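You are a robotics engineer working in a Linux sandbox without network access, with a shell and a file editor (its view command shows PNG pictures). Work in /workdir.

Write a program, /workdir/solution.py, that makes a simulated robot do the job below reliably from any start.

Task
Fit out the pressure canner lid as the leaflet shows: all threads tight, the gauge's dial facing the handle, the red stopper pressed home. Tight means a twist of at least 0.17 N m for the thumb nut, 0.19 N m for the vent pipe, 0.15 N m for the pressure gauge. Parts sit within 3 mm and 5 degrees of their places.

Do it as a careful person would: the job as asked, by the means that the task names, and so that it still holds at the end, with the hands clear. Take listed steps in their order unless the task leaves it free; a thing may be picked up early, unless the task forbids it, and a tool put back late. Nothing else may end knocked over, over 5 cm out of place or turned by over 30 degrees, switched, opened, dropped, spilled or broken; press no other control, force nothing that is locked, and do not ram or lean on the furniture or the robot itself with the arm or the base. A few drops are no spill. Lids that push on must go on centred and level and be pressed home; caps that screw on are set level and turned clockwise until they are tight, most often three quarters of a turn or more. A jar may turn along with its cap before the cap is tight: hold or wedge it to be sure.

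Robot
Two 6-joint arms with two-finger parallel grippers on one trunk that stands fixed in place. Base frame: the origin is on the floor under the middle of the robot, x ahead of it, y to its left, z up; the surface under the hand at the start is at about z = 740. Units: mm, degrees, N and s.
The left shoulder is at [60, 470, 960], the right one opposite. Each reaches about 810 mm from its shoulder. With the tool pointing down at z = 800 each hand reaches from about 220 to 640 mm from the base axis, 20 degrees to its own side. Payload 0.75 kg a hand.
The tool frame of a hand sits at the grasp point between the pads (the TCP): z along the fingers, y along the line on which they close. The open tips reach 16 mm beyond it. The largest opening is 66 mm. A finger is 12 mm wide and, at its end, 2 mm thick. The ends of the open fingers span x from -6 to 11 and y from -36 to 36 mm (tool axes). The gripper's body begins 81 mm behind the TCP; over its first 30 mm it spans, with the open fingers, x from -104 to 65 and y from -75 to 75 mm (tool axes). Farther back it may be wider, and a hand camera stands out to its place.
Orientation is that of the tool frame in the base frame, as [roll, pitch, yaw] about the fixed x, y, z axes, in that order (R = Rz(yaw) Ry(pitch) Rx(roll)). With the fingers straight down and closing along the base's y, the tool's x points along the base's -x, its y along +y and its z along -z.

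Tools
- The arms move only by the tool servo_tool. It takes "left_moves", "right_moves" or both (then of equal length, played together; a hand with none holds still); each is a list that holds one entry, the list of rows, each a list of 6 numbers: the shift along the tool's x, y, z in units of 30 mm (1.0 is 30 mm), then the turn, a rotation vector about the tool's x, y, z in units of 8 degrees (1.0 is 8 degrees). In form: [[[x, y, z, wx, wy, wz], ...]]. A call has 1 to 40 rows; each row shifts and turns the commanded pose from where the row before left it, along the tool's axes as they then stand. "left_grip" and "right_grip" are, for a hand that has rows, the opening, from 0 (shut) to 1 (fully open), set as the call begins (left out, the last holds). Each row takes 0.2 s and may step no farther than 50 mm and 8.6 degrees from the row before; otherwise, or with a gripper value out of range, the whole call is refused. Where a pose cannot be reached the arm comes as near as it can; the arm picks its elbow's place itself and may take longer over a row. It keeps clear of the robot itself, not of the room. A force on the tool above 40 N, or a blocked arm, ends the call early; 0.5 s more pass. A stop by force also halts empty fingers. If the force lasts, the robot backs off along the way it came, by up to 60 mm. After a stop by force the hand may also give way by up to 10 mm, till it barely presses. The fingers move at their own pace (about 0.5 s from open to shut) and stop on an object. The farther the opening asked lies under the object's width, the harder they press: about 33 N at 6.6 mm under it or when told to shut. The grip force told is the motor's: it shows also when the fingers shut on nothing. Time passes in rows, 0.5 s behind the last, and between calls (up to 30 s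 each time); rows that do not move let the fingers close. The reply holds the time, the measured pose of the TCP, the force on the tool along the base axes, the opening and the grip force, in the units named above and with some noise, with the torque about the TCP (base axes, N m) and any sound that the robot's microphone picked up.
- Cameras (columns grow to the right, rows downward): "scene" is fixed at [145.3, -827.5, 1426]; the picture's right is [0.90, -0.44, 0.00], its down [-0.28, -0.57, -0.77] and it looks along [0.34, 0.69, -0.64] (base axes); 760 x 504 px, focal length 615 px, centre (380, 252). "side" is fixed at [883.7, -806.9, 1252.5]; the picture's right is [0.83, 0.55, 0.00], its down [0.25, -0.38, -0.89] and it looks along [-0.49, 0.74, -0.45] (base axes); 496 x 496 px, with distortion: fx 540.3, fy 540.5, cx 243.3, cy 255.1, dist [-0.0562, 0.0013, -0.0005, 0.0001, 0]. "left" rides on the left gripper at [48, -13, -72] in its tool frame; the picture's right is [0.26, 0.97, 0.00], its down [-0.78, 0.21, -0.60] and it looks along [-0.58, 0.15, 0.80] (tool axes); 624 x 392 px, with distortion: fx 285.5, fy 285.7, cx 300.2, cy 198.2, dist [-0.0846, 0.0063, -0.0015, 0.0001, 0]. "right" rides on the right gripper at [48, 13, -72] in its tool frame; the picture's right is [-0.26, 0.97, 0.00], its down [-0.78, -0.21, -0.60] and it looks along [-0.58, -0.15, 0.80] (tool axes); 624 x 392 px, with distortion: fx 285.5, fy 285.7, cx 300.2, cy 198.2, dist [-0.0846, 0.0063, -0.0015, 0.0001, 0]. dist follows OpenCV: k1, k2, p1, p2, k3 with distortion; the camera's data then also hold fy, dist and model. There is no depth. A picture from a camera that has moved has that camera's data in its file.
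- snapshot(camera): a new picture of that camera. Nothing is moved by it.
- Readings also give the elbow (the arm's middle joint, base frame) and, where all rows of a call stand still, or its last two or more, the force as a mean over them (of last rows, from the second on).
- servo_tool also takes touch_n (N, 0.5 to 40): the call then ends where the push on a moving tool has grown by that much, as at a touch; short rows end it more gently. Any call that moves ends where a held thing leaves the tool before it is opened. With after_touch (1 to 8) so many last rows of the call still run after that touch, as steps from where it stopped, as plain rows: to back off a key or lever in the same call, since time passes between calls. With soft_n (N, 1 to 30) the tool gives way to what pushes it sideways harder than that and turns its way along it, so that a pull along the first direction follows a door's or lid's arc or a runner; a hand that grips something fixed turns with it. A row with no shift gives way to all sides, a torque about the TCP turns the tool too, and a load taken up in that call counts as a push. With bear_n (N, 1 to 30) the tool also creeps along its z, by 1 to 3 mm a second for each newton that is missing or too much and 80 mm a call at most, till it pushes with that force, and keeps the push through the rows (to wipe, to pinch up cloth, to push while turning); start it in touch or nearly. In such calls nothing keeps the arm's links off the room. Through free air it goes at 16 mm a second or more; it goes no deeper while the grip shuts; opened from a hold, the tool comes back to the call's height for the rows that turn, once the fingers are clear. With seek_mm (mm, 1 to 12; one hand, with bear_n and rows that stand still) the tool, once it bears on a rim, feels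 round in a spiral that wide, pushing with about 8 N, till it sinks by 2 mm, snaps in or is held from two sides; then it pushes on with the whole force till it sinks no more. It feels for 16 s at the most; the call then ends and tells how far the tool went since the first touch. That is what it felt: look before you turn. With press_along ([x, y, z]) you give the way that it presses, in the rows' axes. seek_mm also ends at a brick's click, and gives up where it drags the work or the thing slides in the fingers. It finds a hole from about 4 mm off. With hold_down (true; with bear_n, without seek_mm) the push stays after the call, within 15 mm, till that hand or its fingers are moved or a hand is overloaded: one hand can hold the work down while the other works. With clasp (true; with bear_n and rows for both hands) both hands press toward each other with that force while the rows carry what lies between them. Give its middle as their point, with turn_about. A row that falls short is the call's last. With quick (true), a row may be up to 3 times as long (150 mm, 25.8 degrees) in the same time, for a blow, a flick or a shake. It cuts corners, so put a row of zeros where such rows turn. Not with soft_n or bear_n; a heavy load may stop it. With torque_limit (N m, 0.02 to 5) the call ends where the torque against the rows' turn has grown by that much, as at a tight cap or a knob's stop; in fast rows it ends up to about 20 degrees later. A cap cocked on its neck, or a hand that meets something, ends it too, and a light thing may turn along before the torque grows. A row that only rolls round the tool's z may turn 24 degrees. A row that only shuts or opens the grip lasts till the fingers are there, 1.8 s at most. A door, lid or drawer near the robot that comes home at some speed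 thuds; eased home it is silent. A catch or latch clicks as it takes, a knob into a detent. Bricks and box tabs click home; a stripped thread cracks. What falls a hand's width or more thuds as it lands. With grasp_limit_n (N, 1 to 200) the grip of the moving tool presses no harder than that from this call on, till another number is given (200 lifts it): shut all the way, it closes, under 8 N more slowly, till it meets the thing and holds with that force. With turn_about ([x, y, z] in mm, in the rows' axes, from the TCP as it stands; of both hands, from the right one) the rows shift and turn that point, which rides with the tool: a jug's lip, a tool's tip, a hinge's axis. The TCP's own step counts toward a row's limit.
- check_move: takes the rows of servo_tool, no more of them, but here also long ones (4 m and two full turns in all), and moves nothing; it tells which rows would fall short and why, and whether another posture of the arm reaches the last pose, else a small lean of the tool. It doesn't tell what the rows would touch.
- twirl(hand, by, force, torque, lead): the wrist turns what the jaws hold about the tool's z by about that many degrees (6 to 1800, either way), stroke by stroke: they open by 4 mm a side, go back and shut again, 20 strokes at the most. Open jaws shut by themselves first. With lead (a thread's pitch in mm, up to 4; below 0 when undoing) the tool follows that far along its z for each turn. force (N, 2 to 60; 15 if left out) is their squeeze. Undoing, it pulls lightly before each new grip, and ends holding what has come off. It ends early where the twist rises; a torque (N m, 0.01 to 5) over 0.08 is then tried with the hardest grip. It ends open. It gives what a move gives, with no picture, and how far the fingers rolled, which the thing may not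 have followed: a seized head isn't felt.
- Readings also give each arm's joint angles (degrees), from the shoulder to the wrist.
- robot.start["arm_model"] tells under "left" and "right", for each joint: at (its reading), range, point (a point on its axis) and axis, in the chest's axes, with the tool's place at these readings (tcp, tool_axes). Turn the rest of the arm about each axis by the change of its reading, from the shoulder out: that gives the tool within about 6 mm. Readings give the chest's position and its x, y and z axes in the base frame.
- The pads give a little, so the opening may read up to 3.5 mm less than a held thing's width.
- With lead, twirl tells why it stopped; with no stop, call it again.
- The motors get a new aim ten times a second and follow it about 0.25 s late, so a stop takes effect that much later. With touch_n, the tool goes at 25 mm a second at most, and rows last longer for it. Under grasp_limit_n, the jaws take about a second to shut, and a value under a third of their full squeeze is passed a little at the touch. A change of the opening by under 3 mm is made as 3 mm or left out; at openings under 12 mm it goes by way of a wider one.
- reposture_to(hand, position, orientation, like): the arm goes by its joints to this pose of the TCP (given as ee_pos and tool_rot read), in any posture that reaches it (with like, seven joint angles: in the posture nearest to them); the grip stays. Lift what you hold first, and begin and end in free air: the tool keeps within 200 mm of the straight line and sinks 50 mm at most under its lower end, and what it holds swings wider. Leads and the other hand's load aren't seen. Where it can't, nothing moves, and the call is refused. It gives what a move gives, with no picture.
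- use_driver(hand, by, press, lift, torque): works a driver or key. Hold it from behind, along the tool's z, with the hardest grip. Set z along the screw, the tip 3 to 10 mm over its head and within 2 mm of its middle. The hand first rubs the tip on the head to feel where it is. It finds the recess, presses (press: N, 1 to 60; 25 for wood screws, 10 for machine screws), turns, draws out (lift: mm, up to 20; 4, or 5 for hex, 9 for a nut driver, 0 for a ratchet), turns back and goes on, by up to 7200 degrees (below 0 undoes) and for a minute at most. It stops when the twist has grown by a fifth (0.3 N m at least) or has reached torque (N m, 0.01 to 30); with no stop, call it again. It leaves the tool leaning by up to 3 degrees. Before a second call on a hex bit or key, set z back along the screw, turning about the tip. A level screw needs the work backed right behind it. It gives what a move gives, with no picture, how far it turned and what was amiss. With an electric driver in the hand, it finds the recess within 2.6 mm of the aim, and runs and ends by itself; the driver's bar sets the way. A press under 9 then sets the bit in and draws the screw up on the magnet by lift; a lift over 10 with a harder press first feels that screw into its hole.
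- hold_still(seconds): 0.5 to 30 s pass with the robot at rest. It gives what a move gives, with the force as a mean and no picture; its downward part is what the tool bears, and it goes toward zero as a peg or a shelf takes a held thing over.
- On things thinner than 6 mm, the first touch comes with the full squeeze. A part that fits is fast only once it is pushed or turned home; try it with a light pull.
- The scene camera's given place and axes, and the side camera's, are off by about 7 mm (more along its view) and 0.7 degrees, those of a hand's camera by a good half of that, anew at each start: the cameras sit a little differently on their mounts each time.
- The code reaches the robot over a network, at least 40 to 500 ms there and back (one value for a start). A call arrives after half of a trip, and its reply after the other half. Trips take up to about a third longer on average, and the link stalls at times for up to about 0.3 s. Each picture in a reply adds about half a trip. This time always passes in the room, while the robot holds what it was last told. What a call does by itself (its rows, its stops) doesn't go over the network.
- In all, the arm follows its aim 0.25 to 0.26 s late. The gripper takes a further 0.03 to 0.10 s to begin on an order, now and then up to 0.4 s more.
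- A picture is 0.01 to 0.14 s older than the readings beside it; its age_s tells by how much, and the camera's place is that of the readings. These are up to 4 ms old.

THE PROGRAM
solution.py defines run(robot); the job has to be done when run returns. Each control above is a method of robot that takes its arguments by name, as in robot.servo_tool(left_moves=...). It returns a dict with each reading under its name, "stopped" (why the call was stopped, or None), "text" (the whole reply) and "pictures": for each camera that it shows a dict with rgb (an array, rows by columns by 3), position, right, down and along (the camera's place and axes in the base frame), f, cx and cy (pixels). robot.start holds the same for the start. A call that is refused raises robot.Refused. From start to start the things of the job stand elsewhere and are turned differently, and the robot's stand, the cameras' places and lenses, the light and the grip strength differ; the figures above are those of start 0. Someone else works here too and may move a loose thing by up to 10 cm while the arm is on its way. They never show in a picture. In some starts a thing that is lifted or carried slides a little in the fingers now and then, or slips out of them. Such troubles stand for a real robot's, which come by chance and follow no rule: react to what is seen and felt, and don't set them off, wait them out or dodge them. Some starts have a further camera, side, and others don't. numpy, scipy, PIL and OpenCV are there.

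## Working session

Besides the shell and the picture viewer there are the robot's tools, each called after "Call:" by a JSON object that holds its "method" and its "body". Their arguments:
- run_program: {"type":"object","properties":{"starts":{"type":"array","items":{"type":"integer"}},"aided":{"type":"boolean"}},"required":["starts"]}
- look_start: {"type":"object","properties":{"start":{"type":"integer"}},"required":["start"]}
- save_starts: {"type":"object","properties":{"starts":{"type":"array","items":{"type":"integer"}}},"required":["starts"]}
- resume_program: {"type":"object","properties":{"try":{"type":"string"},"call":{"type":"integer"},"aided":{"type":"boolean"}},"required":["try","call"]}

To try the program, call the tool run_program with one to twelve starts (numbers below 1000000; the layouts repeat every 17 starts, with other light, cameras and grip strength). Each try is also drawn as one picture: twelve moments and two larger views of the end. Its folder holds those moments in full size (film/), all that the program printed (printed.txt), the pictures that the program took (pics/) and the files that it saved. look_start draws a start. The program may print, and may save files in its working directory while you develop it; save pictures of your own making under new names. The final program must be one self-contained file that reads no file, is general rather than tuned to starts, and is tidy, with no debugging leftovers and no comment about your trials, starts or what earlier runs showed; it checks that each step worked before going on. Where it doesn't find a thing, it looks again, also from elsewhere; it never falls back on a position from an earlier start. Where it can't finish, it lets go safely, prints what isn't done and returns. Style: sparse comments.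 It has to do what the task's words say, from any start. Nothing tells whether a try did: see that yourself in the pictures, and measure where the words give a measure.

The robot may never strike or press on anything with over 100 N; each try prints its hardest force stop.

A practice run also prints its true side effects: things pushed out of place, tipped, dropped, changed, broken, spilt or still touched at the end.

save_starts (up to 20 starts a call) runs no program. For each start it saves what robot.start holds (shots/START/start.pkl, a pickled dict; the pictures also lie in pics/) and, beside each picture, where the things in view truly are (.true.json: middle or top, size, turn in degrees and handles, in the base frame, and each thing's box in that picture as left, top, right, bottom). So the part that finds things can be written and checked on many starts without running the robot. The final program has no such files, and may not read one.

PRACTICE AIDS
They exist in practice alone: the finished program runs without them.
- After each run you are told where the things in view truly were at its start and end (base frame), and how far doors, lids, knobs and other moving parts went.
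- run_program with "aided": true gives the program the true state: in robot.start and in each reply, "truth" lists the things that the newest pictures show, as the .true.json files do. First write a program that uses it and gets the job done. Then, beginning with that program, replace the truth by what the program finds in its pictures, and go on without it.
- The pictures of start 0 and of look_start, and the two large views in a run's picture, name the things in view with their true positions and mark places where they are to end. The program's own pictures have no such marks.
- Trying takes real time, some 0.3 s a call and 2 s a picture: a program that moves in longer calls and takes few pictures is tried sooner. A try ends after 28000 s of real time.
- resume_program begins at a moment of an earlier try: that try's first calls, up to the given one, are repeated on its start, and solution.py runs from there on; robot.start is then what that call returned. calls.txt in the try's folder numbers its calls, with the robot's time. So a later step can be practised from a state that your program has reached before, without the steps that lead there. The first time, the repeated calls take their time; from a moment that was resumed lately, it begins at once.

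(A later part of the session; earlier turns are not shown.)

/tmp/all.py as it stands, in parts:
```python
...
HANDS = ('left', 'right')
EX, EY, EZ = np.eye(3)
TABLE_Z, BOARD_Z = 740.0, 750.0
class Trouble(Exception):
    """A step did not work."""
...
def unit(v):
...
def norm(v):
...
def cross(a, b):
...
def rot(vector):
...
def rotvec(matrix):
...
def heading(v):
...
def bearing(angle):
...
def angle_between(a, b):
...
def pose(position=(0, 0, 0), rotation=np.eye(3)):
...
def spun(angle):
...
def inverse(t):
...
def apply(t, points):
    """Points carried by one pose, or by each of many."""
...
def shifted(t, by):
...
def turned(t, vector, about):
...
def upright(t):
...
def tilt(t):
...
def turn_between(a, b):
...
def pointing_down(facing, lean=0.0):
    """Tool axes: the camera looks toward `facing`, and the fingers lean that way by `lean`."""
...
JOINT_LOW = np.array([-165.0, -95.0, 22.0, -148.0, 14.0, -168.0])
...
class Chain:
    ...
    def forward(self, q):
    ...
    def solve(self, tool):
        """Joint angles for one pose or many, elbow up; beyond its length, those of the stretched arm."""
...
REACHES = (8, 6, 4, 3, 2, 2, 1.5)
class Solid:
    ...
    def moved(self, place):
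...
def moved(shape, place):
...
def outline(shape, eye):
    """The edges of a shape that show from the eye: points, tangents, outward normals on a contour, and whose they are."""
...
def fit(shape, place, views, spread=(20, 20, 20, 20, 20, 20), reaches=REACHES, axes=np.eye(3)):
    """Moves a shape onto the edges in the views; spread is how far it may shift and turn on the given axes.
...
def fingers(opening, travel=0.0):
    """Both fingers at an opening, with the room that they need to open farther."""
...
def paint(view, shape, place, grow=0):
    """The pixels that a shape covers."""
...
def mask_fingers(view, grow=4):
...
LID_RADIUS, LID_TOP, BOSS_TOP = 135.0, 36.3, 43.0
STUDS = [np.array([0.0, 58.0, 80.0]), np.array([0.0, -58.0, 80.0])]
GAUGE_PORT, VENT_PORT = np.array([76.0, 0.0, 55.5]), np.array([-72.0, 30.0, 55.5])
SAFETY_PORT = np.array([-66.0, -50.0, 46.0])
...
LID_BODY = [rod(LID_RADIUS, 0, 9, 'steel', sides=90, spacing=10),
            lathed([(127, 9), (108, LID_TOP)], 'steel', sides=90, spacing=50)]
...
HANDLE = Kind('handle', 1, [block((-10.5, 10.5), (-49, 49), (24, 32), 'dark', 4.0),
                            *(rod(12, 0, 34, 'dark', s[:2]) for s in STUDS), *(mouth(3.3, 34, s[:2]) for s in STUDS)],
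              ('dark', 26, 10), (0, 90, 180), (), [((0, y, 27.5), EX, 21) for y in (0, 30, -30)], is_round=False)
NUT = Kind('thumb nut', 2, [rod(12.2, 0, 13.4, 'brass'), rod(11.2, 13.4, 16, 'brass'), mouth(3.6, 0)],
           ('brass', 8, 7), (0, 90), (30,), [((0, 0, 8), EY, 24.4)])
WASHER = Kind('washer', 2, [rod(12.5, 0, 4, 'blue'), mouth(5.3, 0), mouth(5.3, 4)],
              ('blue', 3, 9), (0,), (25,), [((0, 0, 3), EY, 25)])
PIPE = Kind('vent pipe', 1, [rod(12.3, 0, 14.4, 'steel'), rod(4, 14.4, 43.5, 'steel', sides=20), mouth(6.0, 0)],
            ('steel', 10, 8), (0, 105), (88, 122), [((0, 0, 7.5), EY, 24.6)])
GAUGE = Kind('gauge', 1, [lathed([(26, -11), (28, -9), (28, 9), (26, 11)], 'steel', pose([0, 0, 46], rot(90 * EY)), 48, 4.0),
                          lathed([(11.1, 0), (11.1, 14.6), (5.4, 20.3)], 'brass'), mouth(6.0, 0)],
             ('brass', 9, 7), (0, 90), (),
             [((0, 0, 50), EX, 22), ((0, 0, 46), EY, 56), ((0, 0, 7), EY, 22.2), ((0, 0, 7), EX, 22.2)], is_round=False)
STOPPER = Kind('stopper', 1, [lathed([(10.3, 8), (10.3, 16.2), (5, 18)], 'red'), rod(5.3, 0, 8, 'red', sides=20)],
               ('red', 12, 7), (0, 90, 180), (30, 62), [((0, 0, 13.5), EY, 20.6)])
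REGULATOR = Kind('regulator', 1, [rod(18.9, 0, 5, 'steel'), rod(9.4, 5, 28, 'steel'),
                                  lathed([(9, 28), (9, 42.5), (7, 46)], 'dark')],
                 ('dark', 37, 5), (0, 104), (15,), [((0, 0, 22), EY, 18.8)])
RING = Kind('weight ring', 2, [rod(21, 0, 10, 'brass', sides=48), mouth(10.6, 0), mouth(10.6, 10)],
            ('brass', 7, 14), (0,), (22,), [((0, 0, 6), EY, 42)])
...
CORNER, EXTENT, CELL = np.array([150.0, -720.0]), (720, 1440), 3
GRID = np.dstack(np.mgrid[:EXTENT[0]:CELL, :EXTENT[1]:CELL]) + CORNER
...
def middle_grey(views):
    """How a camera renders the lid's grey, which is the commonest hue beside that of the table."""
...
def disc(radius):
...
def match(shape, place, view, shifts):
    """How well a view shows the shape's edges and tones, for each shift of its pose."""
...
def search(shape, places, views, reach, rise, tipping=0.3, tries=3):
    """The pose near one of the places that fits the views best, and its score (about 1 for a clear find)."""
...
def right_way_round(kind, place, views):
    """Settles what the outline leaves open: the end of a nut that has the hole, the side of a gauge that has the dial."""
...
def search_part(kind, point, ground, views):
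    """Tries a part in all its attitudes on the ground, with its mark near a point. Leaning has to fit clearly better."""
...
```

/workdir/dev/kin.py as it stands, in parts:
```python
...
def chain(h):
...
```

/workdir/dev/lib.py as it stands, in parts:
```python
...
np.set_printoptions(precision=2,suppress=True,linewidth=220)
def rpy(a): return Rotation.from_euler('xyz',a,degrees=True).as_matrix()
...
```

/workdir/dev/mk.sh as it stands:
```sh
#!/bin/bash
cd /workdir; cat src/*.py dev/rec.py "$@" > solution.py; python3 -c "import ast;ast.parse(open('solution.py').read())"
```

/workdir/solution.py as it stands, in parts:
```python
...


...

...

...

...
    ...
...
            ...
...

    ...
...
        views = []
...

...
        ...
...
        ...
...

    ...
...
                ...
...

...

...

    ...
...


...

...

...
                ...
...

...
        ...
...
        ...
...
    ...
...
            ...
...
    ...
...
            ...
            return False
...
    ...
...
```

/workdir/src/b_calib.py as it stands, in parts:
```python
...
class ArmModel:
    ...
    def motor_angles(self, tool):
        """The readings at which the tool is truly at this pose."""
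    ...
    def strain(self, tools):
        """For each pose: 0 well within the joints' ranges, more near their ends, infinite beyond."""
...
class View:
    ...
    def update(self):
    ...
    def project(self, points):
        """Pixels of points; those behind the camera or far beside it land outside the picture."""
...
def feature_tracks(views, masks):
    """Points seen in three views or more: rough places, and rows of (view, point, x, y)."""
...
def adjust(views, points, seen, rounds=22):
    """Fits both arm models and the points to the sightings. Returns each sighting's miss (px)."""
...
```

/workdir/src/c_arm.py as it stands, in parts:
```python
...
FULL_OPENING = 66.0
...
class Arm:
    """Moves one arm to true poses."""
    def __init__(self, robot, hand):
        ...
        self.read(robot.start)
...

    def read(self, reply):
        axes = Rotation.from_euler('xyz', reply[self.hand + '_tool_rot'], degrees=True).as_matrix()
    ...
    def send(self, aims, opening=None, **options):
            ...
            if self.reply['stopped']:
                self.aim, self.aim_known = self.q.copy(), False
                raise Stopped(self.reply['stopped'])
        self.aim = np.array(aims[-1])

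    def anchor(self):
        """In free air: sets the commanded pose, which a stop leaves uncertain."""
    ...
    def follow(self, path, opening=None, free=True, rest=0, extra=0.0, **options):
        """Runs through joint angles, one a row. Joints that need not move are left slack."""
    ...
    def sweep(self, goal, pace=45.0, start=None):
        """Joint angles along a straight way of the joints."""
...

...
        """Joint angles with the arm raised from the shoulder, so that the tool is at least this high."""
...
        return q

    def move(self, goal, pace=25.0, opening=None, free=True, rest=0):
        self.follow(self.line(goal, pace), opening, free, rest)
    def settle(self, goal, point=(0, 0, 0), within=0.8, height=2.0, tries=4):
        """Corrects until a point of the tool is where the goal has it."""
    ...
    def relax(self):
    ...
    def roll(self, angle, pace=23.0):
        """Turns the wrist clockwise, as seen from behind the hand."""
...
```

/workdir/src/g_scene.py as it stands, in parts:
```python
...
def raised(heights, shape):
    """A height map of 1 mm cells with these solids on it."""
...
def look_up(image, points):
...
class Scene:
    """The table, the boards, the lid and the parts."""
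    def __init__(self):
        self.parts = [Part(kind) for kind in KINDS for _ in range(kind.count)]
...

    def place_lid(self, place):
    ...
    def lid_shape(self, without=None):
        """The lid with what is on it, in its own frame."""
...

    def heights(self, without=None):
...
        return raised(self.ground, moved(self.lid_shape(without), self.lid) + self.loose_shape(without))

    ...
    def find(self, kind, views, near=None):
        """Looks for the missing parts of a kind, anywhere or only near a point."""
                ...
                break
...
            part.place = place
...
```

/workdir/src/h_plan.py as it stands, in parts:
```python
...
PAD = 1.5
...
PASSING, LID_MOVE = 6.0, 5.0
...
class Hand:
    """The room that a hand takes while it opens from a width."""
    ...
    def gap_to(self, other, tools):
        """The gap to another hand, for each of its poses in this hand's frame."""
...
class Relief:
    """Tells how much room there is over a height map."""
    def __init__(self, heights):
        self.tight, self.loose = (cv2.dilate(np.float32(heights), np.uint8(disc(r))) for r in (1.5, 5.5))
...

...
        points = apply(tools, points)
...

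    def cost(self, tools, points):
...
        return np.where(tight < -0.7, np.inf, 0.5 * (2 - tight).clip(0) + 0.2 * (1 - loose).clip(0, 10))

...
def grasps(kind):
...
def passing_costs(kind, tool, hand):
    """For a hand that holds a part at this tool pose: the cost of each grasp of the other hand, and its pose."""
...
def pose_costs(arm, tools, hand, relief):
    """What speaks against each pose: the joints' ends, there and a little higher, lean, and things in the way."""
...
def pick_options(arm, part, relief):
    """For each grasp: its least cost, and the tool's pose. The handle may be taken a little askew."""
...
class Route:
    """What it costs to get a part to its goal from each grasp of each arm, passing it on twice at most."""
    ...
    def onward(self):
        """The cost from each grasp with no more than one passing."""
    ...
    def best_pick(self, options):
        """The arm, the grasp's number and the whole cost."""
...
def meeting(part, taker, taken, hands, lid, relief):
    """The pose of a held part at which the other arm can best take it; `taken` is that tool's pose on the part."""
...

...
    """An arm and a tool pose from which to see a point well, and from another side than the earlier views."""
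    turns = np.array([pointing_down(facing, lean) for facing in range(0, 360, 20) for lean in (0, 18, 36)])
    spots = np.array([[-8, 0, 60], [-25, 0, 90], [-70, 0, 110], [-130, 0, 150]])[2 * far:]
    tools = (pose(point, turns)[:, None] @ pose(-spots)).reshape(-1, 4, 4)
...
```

```bash
cd /workdir; python3 - <<'E'
import re
def sub(f,a,b,n=1):
    s=open(f).read(); assert s.count(a)>=1,(f,a); open(f,'w').write(s.replace(a,b) if n==0 else s.replace(a,b,n))
sub('src/g_scene.py',"""        for part, (part.score, part.place) in zip(missing, sorted(finds, key=lambda f: -f[0])):
            pass
""","""        for part, (score, place) in zip(missing, sorted(finds, key=lambda f: -f[0])):
            part.place = place
            note('found', kind.name, score, part.middle, tilt(place))
""")
sub('src/g_scene.py',"""        self.lid = self.ground = self.table = None
""","""        self.lid, self.table, self.ground = None, None, np.full(EXTENT, TABLE_Z + 120, np.float32)
""")
sub('src/g_scene.py',"""    def heights(self, without=None):
""","""    def heights(self, without=None):
        if self.lid is None:
            return self.ground
""")
sub('src/c_arm.py',"""        self.aim, self.aim_known = self.q.copy(), False

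    def read""","""        self.aim, self.aim_known, self.parked = self.q.copy(), False, False

    def read""")
sub('src/c_arm.py',"""    def move(self, goal""","""    def lifted(self, q, height):
        \"\"\"Joint angles with the arm raised from the shoulder, so that the tool is at least this high.\"\"\"
        while self.chain.forward(q)[2, 3] < height and q[1] > JOINT_LOW[1] + 10:
            q = q - 1.5 * np.eye(6)[1]
        return q

    def move(self, goal""")
sub('src/h_plan.py',"""        self.tight, self.loose = (cv2.dilate(np.float32(heights), np.uint8(disc(r))) for r in (1.5, 5.5))

    def room(self, tools, points, loose=True):
        points = apply(tools, points)
        return (points[..., 2] - look_up(self.loose if loose else self.tight, points)).min(-1)

    def cost(self, tools, points):
        tight, loose = self.room(tools, points, False), self.room(tools, points)
""","""        self.tight, self.loose = (cv2.dilate(np.float32(heights), np.uint8(disc(r))) for r in (1.5, 5.5))
        self.wide = cv2.dilate(self.loose, np.ones((21, 21), np.uint8))

    def room(self, tools, points, margin='loose'):
        points = apply(tools, points)
        return (points[..., 2] - look_up(getattr(self, margin), points)).min(-1)

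    def cost(self, tools, points):
        tight, loose = self.room(tools, points, 'tight'), self.room(tools, points)
""")
E
cat > src/i_bench.py <<'E'


# ---------------------------------------------------------------- getting about, and looking

PARK = (250, 450, 1030, 0, 0, 0)
# x, y, z, facing, lean and bank of the left hand; the right hand's are their mirror images.
SURVEY = [(340, 420, 970, -30, -10, -25), (380, 410, 990, -90, -25, -5), (420, 460, 980, -90, -5, -5),
          (520, 280, 980, -60, -30, 25), (490, 230, 950, -80, -15, 15), (450, 10, 930, -80, 35, -10),
          (260, 0, 970, -100, -15, 0), (380, 0, 1010, 30, -30, -25), (450, 160, 990, 50, -30, -10),
          (430, 330, 1010, 50, -25, -25), (250, 100, 980, -20, -5, -5), (230, 80, 960, 20, 35, -25)]


def mirrored(arm, x, y, z, facing, lean, bank):
    return pose([x, y * arm.side, z], rot(facing * arm.side * EZ) @ rot(bank * arm.side * EX) @ pointing_down(0, lean))


def back(distance):
    return pose(-distance * EZ)


def hide(view, shape, place):
    """Leaves out of a view what a shape covers."""
    view.clear, view.layers = view.clear & ~paint(view, shape, place, 4), None


class Bench:
    """Both arms in the scene."""

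    def __init__(self, robot):
        self.arms, self.scene = [Arm(robot, hand) for hand in HANDS], Scene()

    def other(self, arm):
        return self.arms[arm is self.arms[0]]

    def held(self, arm):
        return next((part for part in self.scene.parts if part.arm is arm), None)

    def relief(self, without=None):
        return Relief(self.scene.heights(without))

    def travel(self, arm, goal, opening=None, together=False):
        """Goes to a pose by the joints, as low as things and the other hand allow."""
        other, part, relief = self.other(arm), self.held(arm), self.relief()
        if not together:
            self.park(other)
        hand, end, ways = Hand(round(min(opening or arm.opening, 54))), arm.model.motor_angles(goal), []
        points = hand.points[::2] if part is None else np.vstack([hand.points[::2], apply(part.in_hand, part.kind.points)])
        for height in (0, 810, 840, 870, 900, 940, 990, 1060):
            corners = [arm.q, arm.lifted(arm.q, height), arm.lifted(end, height), end]
            legs = [(a, b) for a, b in zip(corners, corners[1:]) if np.any(a != b)]
            tools = np.array([arm.tool] + [arm.model.tool(q) for a, b in legs for q in arm.sweep(b, 15, a)])
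            near, far = relief.room(tools, points), relief.room(tools, points, 'wide')
            gone, left = (np.linalg.norm(tools[:, :2, 3] - tools[k, :2, 3], axis=1) for k in (0, -1))
            room = np.where(np.minimum(gone, left) > 30, far - 14, near - np.minimum(np.where(gone < left, near[0], near[-1]) - 3, 10))
            if not other.parked:
                apart = Hand(round(min(other.opening, 54))).gap_to(hand, inverse(other.tool) @ tools)
                room = np.minimum(room, apart - min(apart[0], apart[-1], 40) + 5)
            ways.append((room.min(), legs))
            if room.min() > 0:
                break
        room, legs = max(ways, key=lambda way: way[0])
        note('travel', arm.hand, height, room, goal[:3, 3], end)
        arm.parked = False
        arm.follow([q for a, b in legs for q in arm.sweep(b, 35, a) + [b]], opening)

    def park(self, arm):
        if not arm.parked:
            self.travel(arm, mirrored(arm, *PARK), together=True)
            arm.parked = True

    def look(self, arm):
        view = arm.look()
        mask_fingers(view, 5)
        return view

    def look_round(self):
        """Views of the whole table from both hands."""
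        views = []
        for arm in self.arms:
            for place in SURVEY:
                self.travel(arm, mirrored(arm, *place), None if self.held(arm) else FULL_OPENING)
                views.append(self.look(arm))
                views[-1].reading = np.array(arm.reply[arm.hand + '_ee_pos'])
                if self.held(arm):
                    hide(views[-1], self.held(arm).kind.shape, arm.tool @ self.held(arm).in_hand)
        self.park(self.arms[1])
        return views

    def calibrate(self, views):
        for arm in self.arms:
            own = [view for view in views if view.model is arm.model]
            arm.model.camera_offset = np.mean([view.given[:3, 3] - view.reading for view in own], 0)
        for view in views:
            view.update()
        points, seen = feature_tracks(views, [cv2.erode(view.clear, np.uint8(disc(7))) > 0 for view in views])
        if len(points) < 60:
            raise Trouble('the cameras see too little to be calibrated')
        misses = adjust(views, points, seen)
        note('calibrated', len(points), np.median(misses), (misses < 1.2).mean())
        if np.median(misses) > 1:
            raise Trouble('the views do not agree')
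        for arm in self.arms:
            arm.model.grey = middle_grey([view for view in views if view.model is arm.model])

    def close_looks(self, point, count=2, arms=None):
        views, relief = [], self.relief()
        for _ in range(count):
            arm, tool = viewpoint(arms or [a for a in self.arms if not self.held(a)], point, relief, views)
            self.travel(arm, tool, None if self.held(arm) else FULL_OPENING)
            views.append(self.look(arm))
            if self.held(arm):
                hide(views[-1], self.held(arm).kind.shape, arm.tool @ self.held(arm).in_hand)
        return views

    def locate(self, part):
        """Sees closely how a loose part lies. Where it is not as last seen, looks around there, then everywhere."""
        scene, kind = self.scene, part.kind
        for attempt in range(5):
            if part.place is None:
                scene.read(self.look_round())
                if part.place is None:
                    continue
            last, mark = part.middle, apply(part.place, kind.mark)
            views = self.close_looks(last)
            ground = look_up(raised(scene.ground, moved(LID_BODY, scene.lid)), mark)
            known = search(kind.shape, [part.place], views, 4, 3, 5)
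            place, score = search_part(kind, mark[:2], ground, views)
            note('locate', kind.name, known[1], score, apply(known[0] - part.place, kind.middle), tilt(part.place), tilt(known[0]), tilt(place))
            if known[1] > score - 0.03:
                place, score = right_way_round(kind, known[0], views), known[1]
            part.place = place if score > 0.85 * kind.sure else None
            if part.place is not None:
                return views
            if attempt < 3:
                self.look_near(part, last, views)
        raise Trouble('the %s is not to be found' % kind.name)

    def look_near(self, part, point, views=()):
        """Looks for a lost part around a point."""
        views, relief = list(views), self.relief()
        for turn in (0, 90, 180, 270):
            spot = np.r_[point[:2], BOARD_Z] + 45 * bearing(turn)
            arm, tool = viewpoint([a for a in self.arms if not self.held(a)], spot, relief, views[-1:], far=True)
            self.travel(arm, tool, FULL_OPENING)
            views.append(self.look(arm))
        self.scene.find(part.kind, views, point)

    def sight_lid(self, views, point, doubt=3.0):
        """Fits the lid to views, most exactly at one of its points."""
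        scene = self.scene
        shape, place = scene.lid_shape(), scene.lid
        if doubt > 3:
            turns = np.arange(-doubt // 3, doubt // 3 + 1, 2.0)
            place = search(shape[len(LID_BODY):], place @ spun(turns), views, doubt, 0)[0]
        place, share, _ = fit(shape, place, views, (4, 4, 2, 0.4, 0.4, 2.5), (6, 4, 3, 2, 2, 1.5))
        score = np.mean([match(shape[len(LID_BODY):], place, view, np.zeros((1, 3))) for view in views]) + share / 2
        note('lid', share, score, apply(place - scene.lid, point), turn_between(place, scene.lid), tilt(place))
        if score < 0.5:
            return doubt < 15 and self.sight_lid(views, point, 18.0)
        scene.place_lid(shifted(upright(place), apply(place - upright(place), point)))
        return True

    def find_lid(self, point=LID_TOP * EZ, arms=None):
        views = self.close_looks(apply(self.scene.lid, point), 2, arms)
        if not self.sight_lid(views, point, 8.0):
            self.scene.read(self.look_round())
        return views

    def check_hold(self, part, view):
        """Sees how a part sits in the fingers, where it may have slid or swung."""
        arm, kind = part.arm, part.kind
        pad, axes = apply(view.tool, [PAD, 0, 11]), view.tool[:3, :3]
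        shifts = np.array(list(itertools.product(range(-8, 9, 2), [0], range(-6, 11, 2)))) @ axes.T
        starts = [turned(view.tool @ part.in_hand, swing * axes[:, 1], pad) for swing in (0, -8, 8, -16, 16, -26, 26)]
        scores = np.array([match(kind.shape, start, view, shifts) for start in starts])
        starts = starts[:1] + [shifted(starts[k], shifts[scores[k].argmax()]) for k in np.argsort(-scores.max(1))[:2]]
        found = []
        for start in starts:
            place, share, _ = fit(kind.shape, start, [view], (3, 0.6, 3, 2, 5, 1.5), axes=axes)
            found.append((share / 2 + match(kind.shape, place, view, np.zeros((1, 3)))[0] + 0.04 * (start is starts[0]), place))
        score, place = max(found, key=lambda f: f[0])
        note('hold', kind.name, score, apply(inverse(view.tool) @ place, kind.middle), apply(inverse(view.tool) @ place - part.in_hand, kind.middle), rotvec(axes.T @ place[:3, :3] @ part.in_hand[:3, :3].T), arm.opening)
        if score > 0.4:
            part.in_hand = inverse(view.tool) @ place
        part.place = view.tool @ part.in_hand
        keep(view, kind.shape, part.place)
E
cat > src/j_handling.py <<'E'


# ---------------------------------------------------------------- picking up and passing on

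def pinched(kind, place, grasp):
    """A part's pose in the hand once the fingers have centred and squared it; `place` is that before."""
    closing = place[:3, :3] @ grasp.tool[:3, 1]
    if kind.round:
        closing = unit(EY - place[1, 2] * place[:3, 2])
    middle = apply(place, grasp.middle)
    return shifted(turned(place, np.degrees(cross(closing * np.sign(closing[1]), EY)), middle), -middle[1] * EY)


def respun(kind, place, like):
    """A part's pose, with the spin that a symmetric part leaves open set as in another pose."""
    turn = heading(place[:3, :3].T @ like[:3, 0])
    return place @ spun(turn if kind.round else 180.0 * (abs(turn) > 90))


class Handling(Bench):
    """Gets a part into a hand that can bring it to its goal."""

    def fetch(self, part, goals, threaded):
        for _ in range(5):
            if not part.arm:
                self.pick(part, goals, threaded)
            arm, given = part.arm, inverse(part.in_hand)
            relief = self.relief()
            route = Route(self.arms, part.kind, goals, threaded, relief)
            direct = pose_costs(arm, goals @ given, part.hand, relief).min()
            if threaded and (angle_between(given[:3, 2], -EZ) > 14 or norm(apply(given, 11 * EZ)[:2]) > 8):
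                direct = np.inf
            note('direct', arm.hand, direct, angle_between(given[:3, 2], -EZ))
            if direct < PASSING + 1:
                return
            costs, poses = passing_costs(part.kind, given, part.hand)
            costs = costs + route.onward[self.other(arm)]
            for k in np.argsort(costs)[:8]:
                if costs[k] < direct and self.hand_over(part, grasps(part.kind)[k], poses[k]):
                    break
            else:
                if np.isfinite(direct):
                    return
                self.put_down(part)
        raise Trouble('the %s cannot be brought into a fitting grasp' % part.kind.name)

    def pick(self, part, goals, threaded):
        kind, views = part.kind, self.locate(part)
        relief = self.relief(part)
        options = {arm: pick_options(arm, part, relief) for arm in self.arms}
        arm, k, cost = Route(self.arms, kind, goals, threaded, relief).best_pick({a: o[0] for a, o in options.items()})
        if not np.isfinite(cost):
            raise Trouble('no grasp reaches the %s' % kind.name)
        grasp, grip = grasps(kind)[k], inverse(part.place) @ options[arm][1][k]
        note('pick', kind.name, arm.hand, cost, grasp.middle, 'lean', angle_between((part.place @ grip)[:3, 2], -EZ), angle_between(grip[:3, 2], -EZ))
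        self.travel(arm, part.place @ grip @ back(30), grasp.hand.opening + 6)
        view = self.look(arm)
        place, score = search(kind.shape, [part.place], [view], 4, 0, 1)
        if score < 0.6 * kind.sure:
            raise Trouble('the %s is no longer where it was' % kind.name)
        place = fit(kind.shape, shifted(part.place, apply(place - part.place, kind.middle)), [view], (2, 2, 1, 1, 1, 2), REACHES[2:])[0]
        note('last look', score, apply(place - part.place, kind.middle), turn_between(place, part.place))
        part.place = respun(kind, place, part.place) if kind.round else place
        keep(view, kind.shape, part.place)
        self.take(arm, part, grasp, part.place @ grip)
        arm.follow(arm.sweep(arm.lifted(arm.model.motor_angles(shifted(arm.tool, 20 * EZ)), arm.tool[2, 3] + 45), 12), rest=1)
        self.check_hold(part, self.look(arm))

    def take(self, arm, part, grasp, tool):
        """Goes round a part with open fingers, and shuts them."""
        arm.move(tool @ back(12), 8, grasp.hand.opening)
        arm.settle(tool @ back(12), 12 * EZ, 1.5, 3, 2)
        arm.move(tool, 4, free=False)
        arm.settle(tool, 12 * EZ, 1.3, 1.5, 2)
        in_hand = pinched(part.kind, inverse(arm.tool) @ part.place, grasp)
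        miss = apply(inverse(tool) @ arm.tool, 12 * EZ) - 12 * EZ
        arm.grip(0)
        note('shut', miss, arm.opening, grasp.hand.width)
        if not -5 < arm.opening - grasp.hand.width < 3:
            arm.grip(grasp.hand.opening)
            arm.move(tool @ back(35), 8)
            raise Trouble('the fingers did not close on the %s' % part.kind.name)
        part.arm, part.in_hand, part.hand = arm, in_hand, grasp.hand

    def release(self, part, distance=40):
        arm = part.arm
        arm.grip(part.hand.opening)
        part.arm, part.place = None, arm.tool @ part.in_hand
        arm.move(arm.tool @ back(distance), 8, free=False)

    def hand_over(self, part, grasp, taken):
        """Passes a part to the other hand, which sees for itself where the part is."""
        giver, taker, kind = part.arm, self.other(part.arm), part.kind
        place = meeting(part, taker, taken, (part.hand, grasp.hand), self.scene.lid, self.relief())
        if place is None:
            return False
        note('hand over', kind.name, giver.hand, place[:3, 3], grasp.middle, angle_between(taken[:3, 2], -EZ), angle_between(taken[:3, 2], inverse(part.in_hand)[:3, 2]))
        self.travel(giver, place @ inverse(part.in_hand))
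        self.check_hold(part, self.look(giver))
        shape = kind.shape + moved(fingers(giver.opening), inverse(part.in_hand))
        self.travel(taker, part.place @ taken @ back(90), grasp.hand.opening + 6, together=True)
        for distance, reach in ((50, 10), (28, 4)):
            taker.move(part.place @ taken @ back(distance), 12, rest=1)
            view = self.look(taker)
            place, score = search(shape, [part.place], [view], reach, reach * 0.6, 1.5)
            note('sees', score, apply(place - part.place, kind.middle), turn_between(place, part.place))
            keep(view, shape, place)
            part.place = respun(kind, place, part.place)
        opening = part.hand.opening
        self.take(taker, part, grasp, part.place @ taken)
        giver.grip(opening)
        giver.move(giver.tool @ back(80), 10)
        self.park(giver)
        self.check_hold(part, self.look(taker))
        return True

    def put_down(self, part):
        """Lays a held part on a free spot near its arm's side."""
        arm, relief = part.arm, self.relief()
        heights = relief.wide[::CELL, ::CELL]
        flat = self.scene.table & (heights < BOARD_Z + 5) & (heights + ndimage.maximum_filter(-heights, 5) < 2)
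        free = ndimage.distance_transform_edt(flat).clip(0, 12) * 25 - np.linalg.norm(GRID - [400, 260 * arm.side], axis=2)
        cell = np.unravel_index(free.argmax(), free.shape)
        turns = np.array([pointing_down(facing, lean) for facing in range(0, 360, 30) for lean in range(-45, 46, 15)])
        lowest = apply(pose(rotation=turns) @ part.in_hand, part.kind.points)[..., 2].min(1)
        tools = pose(np.column_stack([np.tile(GRID[cell], (len(turns), 1)), heights[cell] - lowest]), turns)
        tilts = np.degrees(np.arccos((tools @ part.in_hand)[:, 2, 2].clip(-1, 1)))
        unrest = np.abs(tilts[:, None] - np.array(part.kind.rests)).min(1)
        tool = tools[(pose_costs(arm, shifted(tools, 6 * EZ), part.hand, relief) + unrest / 4).argmin()]
        self.travel(arm, shifted(tool, 30 * EZ))
        arm.move(shifted(tool, -2 * EZ), 4, free=False)
        self.release(part)
E
cat > src/k_fitting.py <<'E'


# ---------------------------------------------------------------- fitting parts to the lid

class Site:
    """Where a part goes. The heights are those of its foot: as it meets the lid, as far as it slides, and when it is home."""

    def __init__(self, name, kind, at, entry, slid, home, twist=0.0):
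        self.name, self.kind, self.twist = name, kind, twist
        self.entry, self.slid, self.home = entry, slid, home
        self.spot = np.array([at[0], at[1], 0.0])

    def at(self, height):
        return pose(self.spot + height * EZ)


PIPE_TOP = 47.0 + PIPE.height
SITES = [Site('handle', HANDLE, (0, 0), STUDS[0][2], LID_TOP, LID_TOP),
         Site('first thumb nut', NUT, STUDS[0], STUDS[0][2], 76.0, 70.3, 0.17),
         Site('second thumb nut', NUT, STUDS[1], STUDS[1][2], 76.0, 70.3, 0.17),
         Site('washer of the vent', WASHER, VENT_PORT, VENT_PORT[2], 45.0, BOSS_TOP),
         Site('washer of the gauge', WASHER, GAUGE_PORT, GAUGE_PORT[2], 45.0, BOSS_TOP),
         Site('vent pipe', PIPE, VENT_PORT, VENT_PORT[2], 51.5, 47.0, 0.19),
         Site('gauge', GAUGE, GAUGE_PORT, GAUGE_PORT[2], 51.5, 47.0, 0.15),
         Site('stopper', STOPPER, SAFETY_PORT, SAFETY_PORT[2], 42.0, 38.0),
         Site('regulator', REGULATOR, VENT_PORT, PIPE_TOP, 66.0, 66.0),
         Site('first weight ring', RING, VENT_PORT, 112.0, 72.0, 71.0),
         Site('second weight ring', RING, VENT_PORT, 112.0, 82.0, 81.0)]
STROKE = 150.0


class Fitting(Handling):
    """Puts a held part on its site."""

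    def goals(self, site):
        return self.scene.lid @ site.at(site.slid) @ site.kind.spins

    def height(self, arm, in_hand):
        """That of a part's foot on the lid."""
        return (arm.tool @ in_hand)[2, 3] - self.scene.lid[2, 3]

    def insert(self, part, site):
        """Slides a part on as far as it goes by itself."""
        arm, scene, goals = part.arm, self.scene, self.goals(site)
        cost = pose_costs(arm, goals @ inverse(part.in_hand), part.hand, self.relief())
        above = shifted(goals, (site.entry - site.slid + 25) * EZ) @ inverse(part.in_hand)
        cost += arm.model.strain(above)
        if site.twist:
            cost += np.abs(arm.chain.solve(above)[:, 5] - 0.75 * STROKE * arm.side) / 100
        spin = part.kind.spins[cost.argmin()]

        def tool(height, aside=0 * EZ):
            return shifted(scene.lid @ site.at(height) @ spin @ inverse(part.in_hand), aside)

        self.travel(arm, tool(site.entry + 28))
        inside = max(site.slid, site.entry - 6)
        for attempt in range(9):
            if attempt % 3 == 0:
                arm.move(tool(site.entry + 22), 8, rest=1)
                view = self.look(arm)
                self.check_hold(part, view)
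                hide(view, part.kind.shape, part.place)
                if not self.sight_lid([view], site.spot + site.entry * EZ):
                    self.find_lid(arms=[arm])
                    raise Trouble('the lid is no longer where it was')
                keep(view, scene.lid_shape(), scene.lid)
            aside = 1.2 * bearing(heading(arm.tool[:3, 0]) + 137.5 * attempt) * (attempt % 3 > 0)
            foot = part.in_hand[:3, 3]
            arm.move(tool(site.entry + 5, aside), 5)
            arm.settle(tool(site.entry + 3.5, aside), foot, 0.6, 2.0)
            trace = [apply(arm.tool - tool(site.entry), foot)]
            for height in np.linspace(site.entry + 1, inside - 3, 4):
                arm.move(tool(height, aside), 2, free=False)
                trace.append(apply(arm.tool - tool(site.entry), foot))
            note('insert', site.name, attempt, *trace, arm.force)
            if self.height(arm, part.in_hand) < (site.entry + inside) / 2:
                break
        else:
            arm.move(tool(site.entry + 25), 8)
            raise Trouble('the %s does not go on' % site.name)
        for height in np.arange(site.slid - 2.5, inside - 4, 8)[::-1]:
            arm.move(tool(height), 3, free=False)
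            note('  down', height, apply(arm.tool - tool(0), foot), arm.force)
        return spin

    def leave(self, part, site):
        """Lets go of a part that is on its site."""
        arm = part.arm
        arm.grip(part.hand.opening)
        on_lid = inverse(self.scene.lid) @ arm.tool @ part.in_hand
        part.arm, part.on_lid = None, site.at(max(on_lid[2, 3], site.home)) @ spun(heading(on_lid[:3, 0]))
        self.scene.place_lid(self.scene.lid)
        arm.move(arm.tool @ back(40), 8, free=False)

    def turn(self, arm, site, in_hand):
        """One stroke of the wrist. Tells whether the thread came tight."""
        trace, free = [], []
        while arm.side * arm.aim[5] > -STROKE:
            twist = arm.torque[2]
            near = self.height(arm, in_hand) < site.home + 2.5
            arm.roll(min(3 if twist > 0.16 else 10 if near else 30, STROKE + arm.side * arm.aim[5] + 0.01), 10)
            trace.append('%d:%.2f' % (-arm.side * arm.q[5], arm.torque[2]) + sounds(arm.reply))
            if arm.torque[2] > 0.33:
                break
        note('stroke', self.height(arm, in_hand), arm.opening, *trace)
        return arm.torque[2] > 0.33

    def regrip(self, arm, part, site, angle=None):
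        """Takes a part that is on its thread from straight above, with the wrist wound back."""
        scene, kind = self.scene, part.kind
        grasp = max((g for g in grasps(kind) if g.screws), key=lambda g: -g.cost)
        grip = grasp.tool @ pose((PAD - 0.5) * EX)
        spins = spun(np.arange(0.0, 360, 5 if kind.round else 180))
        rolls = arm.side * arm.chain.solve(part.place @ spins @ grip)[:, 5]
        spin = spins[np.where(rolls < STROKE + 5, rolls, -999).argmax()]
        clear = 0 if kind.round else kind.height - grasp.middle[2] + 14
        above = arm.model.motor_angles(part.place @ spin @ grip @ back(clear + 8))
        arm.follow(arm.sweep(above), grasp.hand.opening + 6, rest=1)
        view = self.look(arm)
        if not self.sight_lid([view], part.on_lid[:3, 3]):
            raise Trouble('the lid is no longer where it was')
        place, share, _ = fit(kind.shape, part.place, [view], (0.3, 0.3, 2, 0.3, 0.3, 0.01 if kind.round else 8))
        note('regrip', share, inverse(scene.lid)[:3] @ place[:, 3] - site.spot, heading((inverse(scene.lid) @ place)[:3, 0]))
        keep(view, kind.shape, place)
        part.on_lid = site.at(place[2, 3] - scene.lid[2, 3]) @ spun(heading(place[:3, 0]) - heading(scene.lid[:3, 0]))
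        part.place = scene.lid @ part.on_lid
        tool = part.place @ spin @ grip
        arm.move(tool, 5, grasp.hand.opening)
        arm.settle(tool, 12 * EZ, 1.0, 1.5, 3)
        in_hand = inverse(arm.tool) @ part.place
        if not -5 < arm.grip(0) - grasp.hand.width < 3:
            raise Trouble('the fingers did not close on the %s' % site.name)
        return in_hand, grasp.hand, clear

    def screw(self, part, site):
        arm, scene = part.arm, self.scene
        in_hand, hand, clear = part.in_hand, part.hand, 0 if part.kind.round else 38
        for stroke in range(16):
            tight = self.turn(arm, site, in_hand)
            arm.relax()
            arm.grip(hand.opening + 6)
            on_lid = inverse(scene.lid) @ arm.tool @ in_hand
            part.arm, part.on_lid = None, site.at(on_lid[2, 3]) @ spun(heading(on_lid[:3, 0]))
            scene.place_lid(scene.lid)
            if tight:
                arm.move(arm.tool @ back(45), 8, free=False)
                return
            if clear:
                arm.move(arm.tool @ back(clear), 8, free=False)
            in_hand, hand, clear = self.regrip(arm, part, site)
        raise Trouble('the %s does not come tight' % site.name)
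E
sed -i 's/    return points, length, play, np.linalg.inv(normal)/    return length/; s/Returns the points and each sighting.s miss (px)/Returns each sighting'"'"'s miss (px)/' src/b_calib.py
sed -i 's/self.kind, self.place, self.arm, self.in_hand, self.on_lid = kind, None, None, None, None/self.kind, self.place, self.on_lid = kind, None, None\n        self.arm = self.in_hand = self.hand = None/' src/g_scene.py
cat > dev/rec.py <<'E'


import pickle, time, traceback
class Rec:
    def __init__(s, robot):
        s.r=robot; s.start=robot.start; s.Refused=robot.Refused; s.log=[]; s.n=0; s.notes=[]; s.clock=0; s.lines=[]; s.kept=[]
    def __getattr__(s, name):
        def f(**k):
            s.n+=1
            r=getattr(s.r,name)(**k)
            d={a:b for a,b in r.items() if a not in('pictures',)}
            d['pictures']={c:{a:b for a,b in p.items() if a!='rgb'} for c,p in r.get('pictures',{}).items()}
            s.log.append((name,k,d)); s.lastreply=r; s.clock=r.get('clock',s.clock)
            if r.get('stopped') or sounds(r): note('!!',r.get('stopped'),sounds(r))
            return r
        return f
    def save(s):
        pickle.dump(dict(log=s.log,notes=s.notes,kept=s.kept,start={a:b for a,b in s.start.items() if a!='pictures'}),open('log.pkl','wb'))
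        open('notes.txt','w').write('\n'.join(s.lines)+'\n')
REC=None
def fmt(x):
    if isinstance(x,(float,np.floating)): return '%.2f'%x
    if isinstance(x,np.ndarray): return '['+' '.join('%.1f'%v for v in x.ravel())+']'
    return str(x)
def note(*a):
    t=' '.join(map(fmt,a))
    if REC is None: print(t)
    else: REC.lines.append('#%d %.0fs %s'%(REC.n,REC.clock,t))
def keep(view,shape,place):
    if REC is not None: REC.kept.append((REC.n,view.project(apply(place,outline(shape,apply(inverse(place),view.eye))[0])).astype(np.float32),place,view.camera))
def sounds(reply):
    return ''.join(l for l in reply['text'].split('\n') if 'sound' in l.lower() or 'heard' in l.lower())
def stash(b,tag):
    """state for resuming"""
    robots=[a.robot for a in b.arms]; replies=[a.reply for a in b.arms]
    st=dict(arms=[dict(values=a.model.values,off=a.model.camera_offset,grey=a.model.grey,band=a.friction.band.copy(),aim=a.aim.copy(),parked=a.parked) for a in b.arms],
            lid=b.scene.lid,parts=[(p.place,p.on_lid,p.arm and p.arm.hand,p.in_hand,p.hand and p.hand.width) for p in b.scene.parts],home=getattr(b,'home',None))
    if not any(n[1]=='ground' for n in REC.notes): REC.notes.append((REC.n,'ground',b.scene.ground.astype(np.float16),b.scene.table))
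    REC.notes.append((REC.n,'state',tag,st)); note('== state',tag)
np.set_printoptions(precision=2,suppress=True,linewidth=220)
def run(robot):
    global REC
    r=REC=Rec(robot); t=time.time()
    try: experiment(r)
    except Exception: note(traceback.format_exc()); print(traceback.format_exc()[-700:])
    finally: r.save(); print('calls',r.n,'clock %.0f real %.0f cpu %.0f'%(r.clock,time.time()-t,time.process_time()))
E
cat > dev/e14.py <<'E'
def begin(r):
    b=Fitting(r)
    for a in b.arms: a.anchor()
    views=b.look_round(); b.calibrate(views); b.scene.read(views); stash(b,'read'); return b
def experiment(r):
    b=begin(r)
    for site in SITES[:7]:
        part=next(p for p in b.scene.parts if p.kind is site.kind and p.on_lid is None)
        for attempt in range(3):
            try:
                b.fetch(part,b.goals(site),site.twist>0); stash(b,'held '+site.name)
                b.insert(part,site); break
            except Trouble as e:
                note('TROUBLE',e); print(site.name,e)
                if isinstance(e,Stopped): return
        else: return
        if site.twist: b.screw(part,site)
        else: b.leave(part,site)
        stash(b,'done '+site.name)
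    b.find_lid()
E
dev/mk.sh dev/e14.py; python3 - <<'E'
s=open('/workdir/src/h_plan.py').read()
s=s.replace("def viewpoint(arms, point, relief, earlier):","def viewpoint(arms, point, relief, earlier, far=False):").replace("[[-8, 0, 60], [-25, 0, 90], [-70, 0, 110], [-130, 0, 150]])","[[-8, 0, 60], [-25, 0, 90], [-70, 0, 110], [-130, 0, 150]])[2 * far:]")
open('/workdir/src/h_plan.py','w').write(s)
E
dev/mk.sh dev/e14.py
sed -i "s#^np.set_printoptions#def note(*a): pass\ndef keep(*a): pass\nnp.set_printoptions#" dev/lib.py
```

```text
(no output)
```

```bash
cd /workdir; ls src; wc -l solution.py; python3 -m pyflakes solution.py 2>&1 | head; tail -n 22 solution.py | cut -c1-140; ls runs | tail -3
```

```text
a_base.py
b_calib.py
c_arm.py
d_shapes.py
e_parts.py
f_finder.py
g_scene.py
h_plan.py
i_bench.py
j_handling.py
k_fitting.py
1826 solution.py
python3.13: No module named pyflakes
    except Exception: note(traceback.format_exc()); print(traceback.format_exc()[-700:])
    finally: r.save(); print('calls',r.n,'clock %.0f real %.0f cpu %.0f'%(r.clock,time.time()-t,time.process_time()))
def begin(r):
    b=Fitting(r)
    for a in b.arms: a.anchor()
    views=b.look_round(); b.calibrate(views); b.scene.read(views); stash(b,'read'); return b
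def experiment(r):
    b=begin(r)
    for site in SITES[:7]:
        part=next(p for p in b.scene.parts if p.kind is site.kind and p.on_lid is None)
        for attempt in range(3):
            try:
                b.fetch(part,b.goals(site),site.twist>0); stash(b,'held '+site.name)
                b.insert(part,site); break
            except Trouble as e:
                note('TROUBLE',e); print(site.name,e)
                if isinstance(e,Stopped): return
        else: return
        if site.twist: b.screw(part,site)
        else: b.leave(part,site)
        stash(b,'done '+site.name)
    b.find_lid()
015_start16
015_start7
016_start7
```

Call:
{"method": "run_program", "body": {"starts": [7]}}

```text
start 7: the program ran to its end; ended at 515 s after 363 calls; force stops 0; side effects: none; picture: runs/017_start7/film.png
truly, at the start (base frame, mm): canner lid middle [406.0, 19.0, 780.0], turned -90.0 degrees; bridge handle middle [550.0, 289.0, 763.0], turned 38.0 degrees; sealing washer middle [375.0, 310.0, 759.0], turned -90.0 degrees; sealing washer middle [375.0, 250.0, 759.0], turned -90.0 degrees; pressure regulator middle [281.0, -238.0, 773.0], turned 161.0 degrees; weight ring middle [399.0, -377.0, 755.0], turned 94.0 degrees; weight ring middle [328.0, -378.0, 755.0], turned 89.0 degrees; thumb nut middle [310.0, 368.0, 758.0], turned 61.0 degrees; thumb nut middle [265.0, 349.0, 758.0], turned 159.0 degrees; vent pipe middle [445.0, 373.0, 759.0], turned 67.0 degrees; pressure gauge middle [512.0, -240.0, 761.0], turned 114.0 degrees; safety stopper middle [328.0, 404.0, 751.0], turned -178.0 degrees; canner parts board middle [405.0, 280.0, 751.0], turned -90.0 degrees; canner lid leaflet middle [684.0, -34.0, 873.0], turned -88.0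 degrees; canner parts board middle [403.0, -277.0, 749.0], turned -94.0 degrees
truly, at the end (base frame, mm): canner lid middle [400.0, 23.0, 780.0], turned -87.0 degrees; bridge handle middle [400.0, 23.0, 793.0], turned 93.0 degrees; sealing washer middle [374.0, 307.0, 759.0], turned -89.0 degrees; sealing washer middle [375.0, 247.0, 759.0], turned -89.0 degrees; pressure regulator middle [281.0, -238.0, 773.0], turned 161.0 degrees; weight ring middle [399.0, -377.0, 755.0], turned 94.0 degrees; weight ring middle [328.0, -378.0, 755.0], turned 89.0 degrees; thumb nut middle [308.0, 364.0, 758.0], turned 62.0 degrees; thumb nut middle [396.0, 81.0, 818.0], turned -110.0 degrees; vent pipe middle [444.0, 372.0, 759.0], turned 65.0 degrees; pressure gauge middle [512.0, -240.0, 761.0], turned 114.0 degrees; safety stopper middle [328.0, 404.0, 751.0], turned -178.0 degrees; canner parts board middle [404.0, 277.0, 751.0], turned -89.0 degrees; canner parts board middle [403.0, -277.0, 749.0], turned -94.0 degrees; blue t-shirt middle [585.0, -566.0, 768.0], its own corners (two of the hem, then the upper outer ends) [[522.0, -548.0, 742.0], [551.0, -635.0, 742.0], [581.0, -662.0, 741.0], [541.0, -484.0, 741.0]], the middle of its top edge [685.0, -587.0, 742.0], 20% lying open
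second thumb nut no grasp reaches the thumb nut
second thumb nut no grasp reaches the thumb nut
second thumb nut no grasp reaches the thumb nut
calls 363 clock 515 real 569 cpu 47
```

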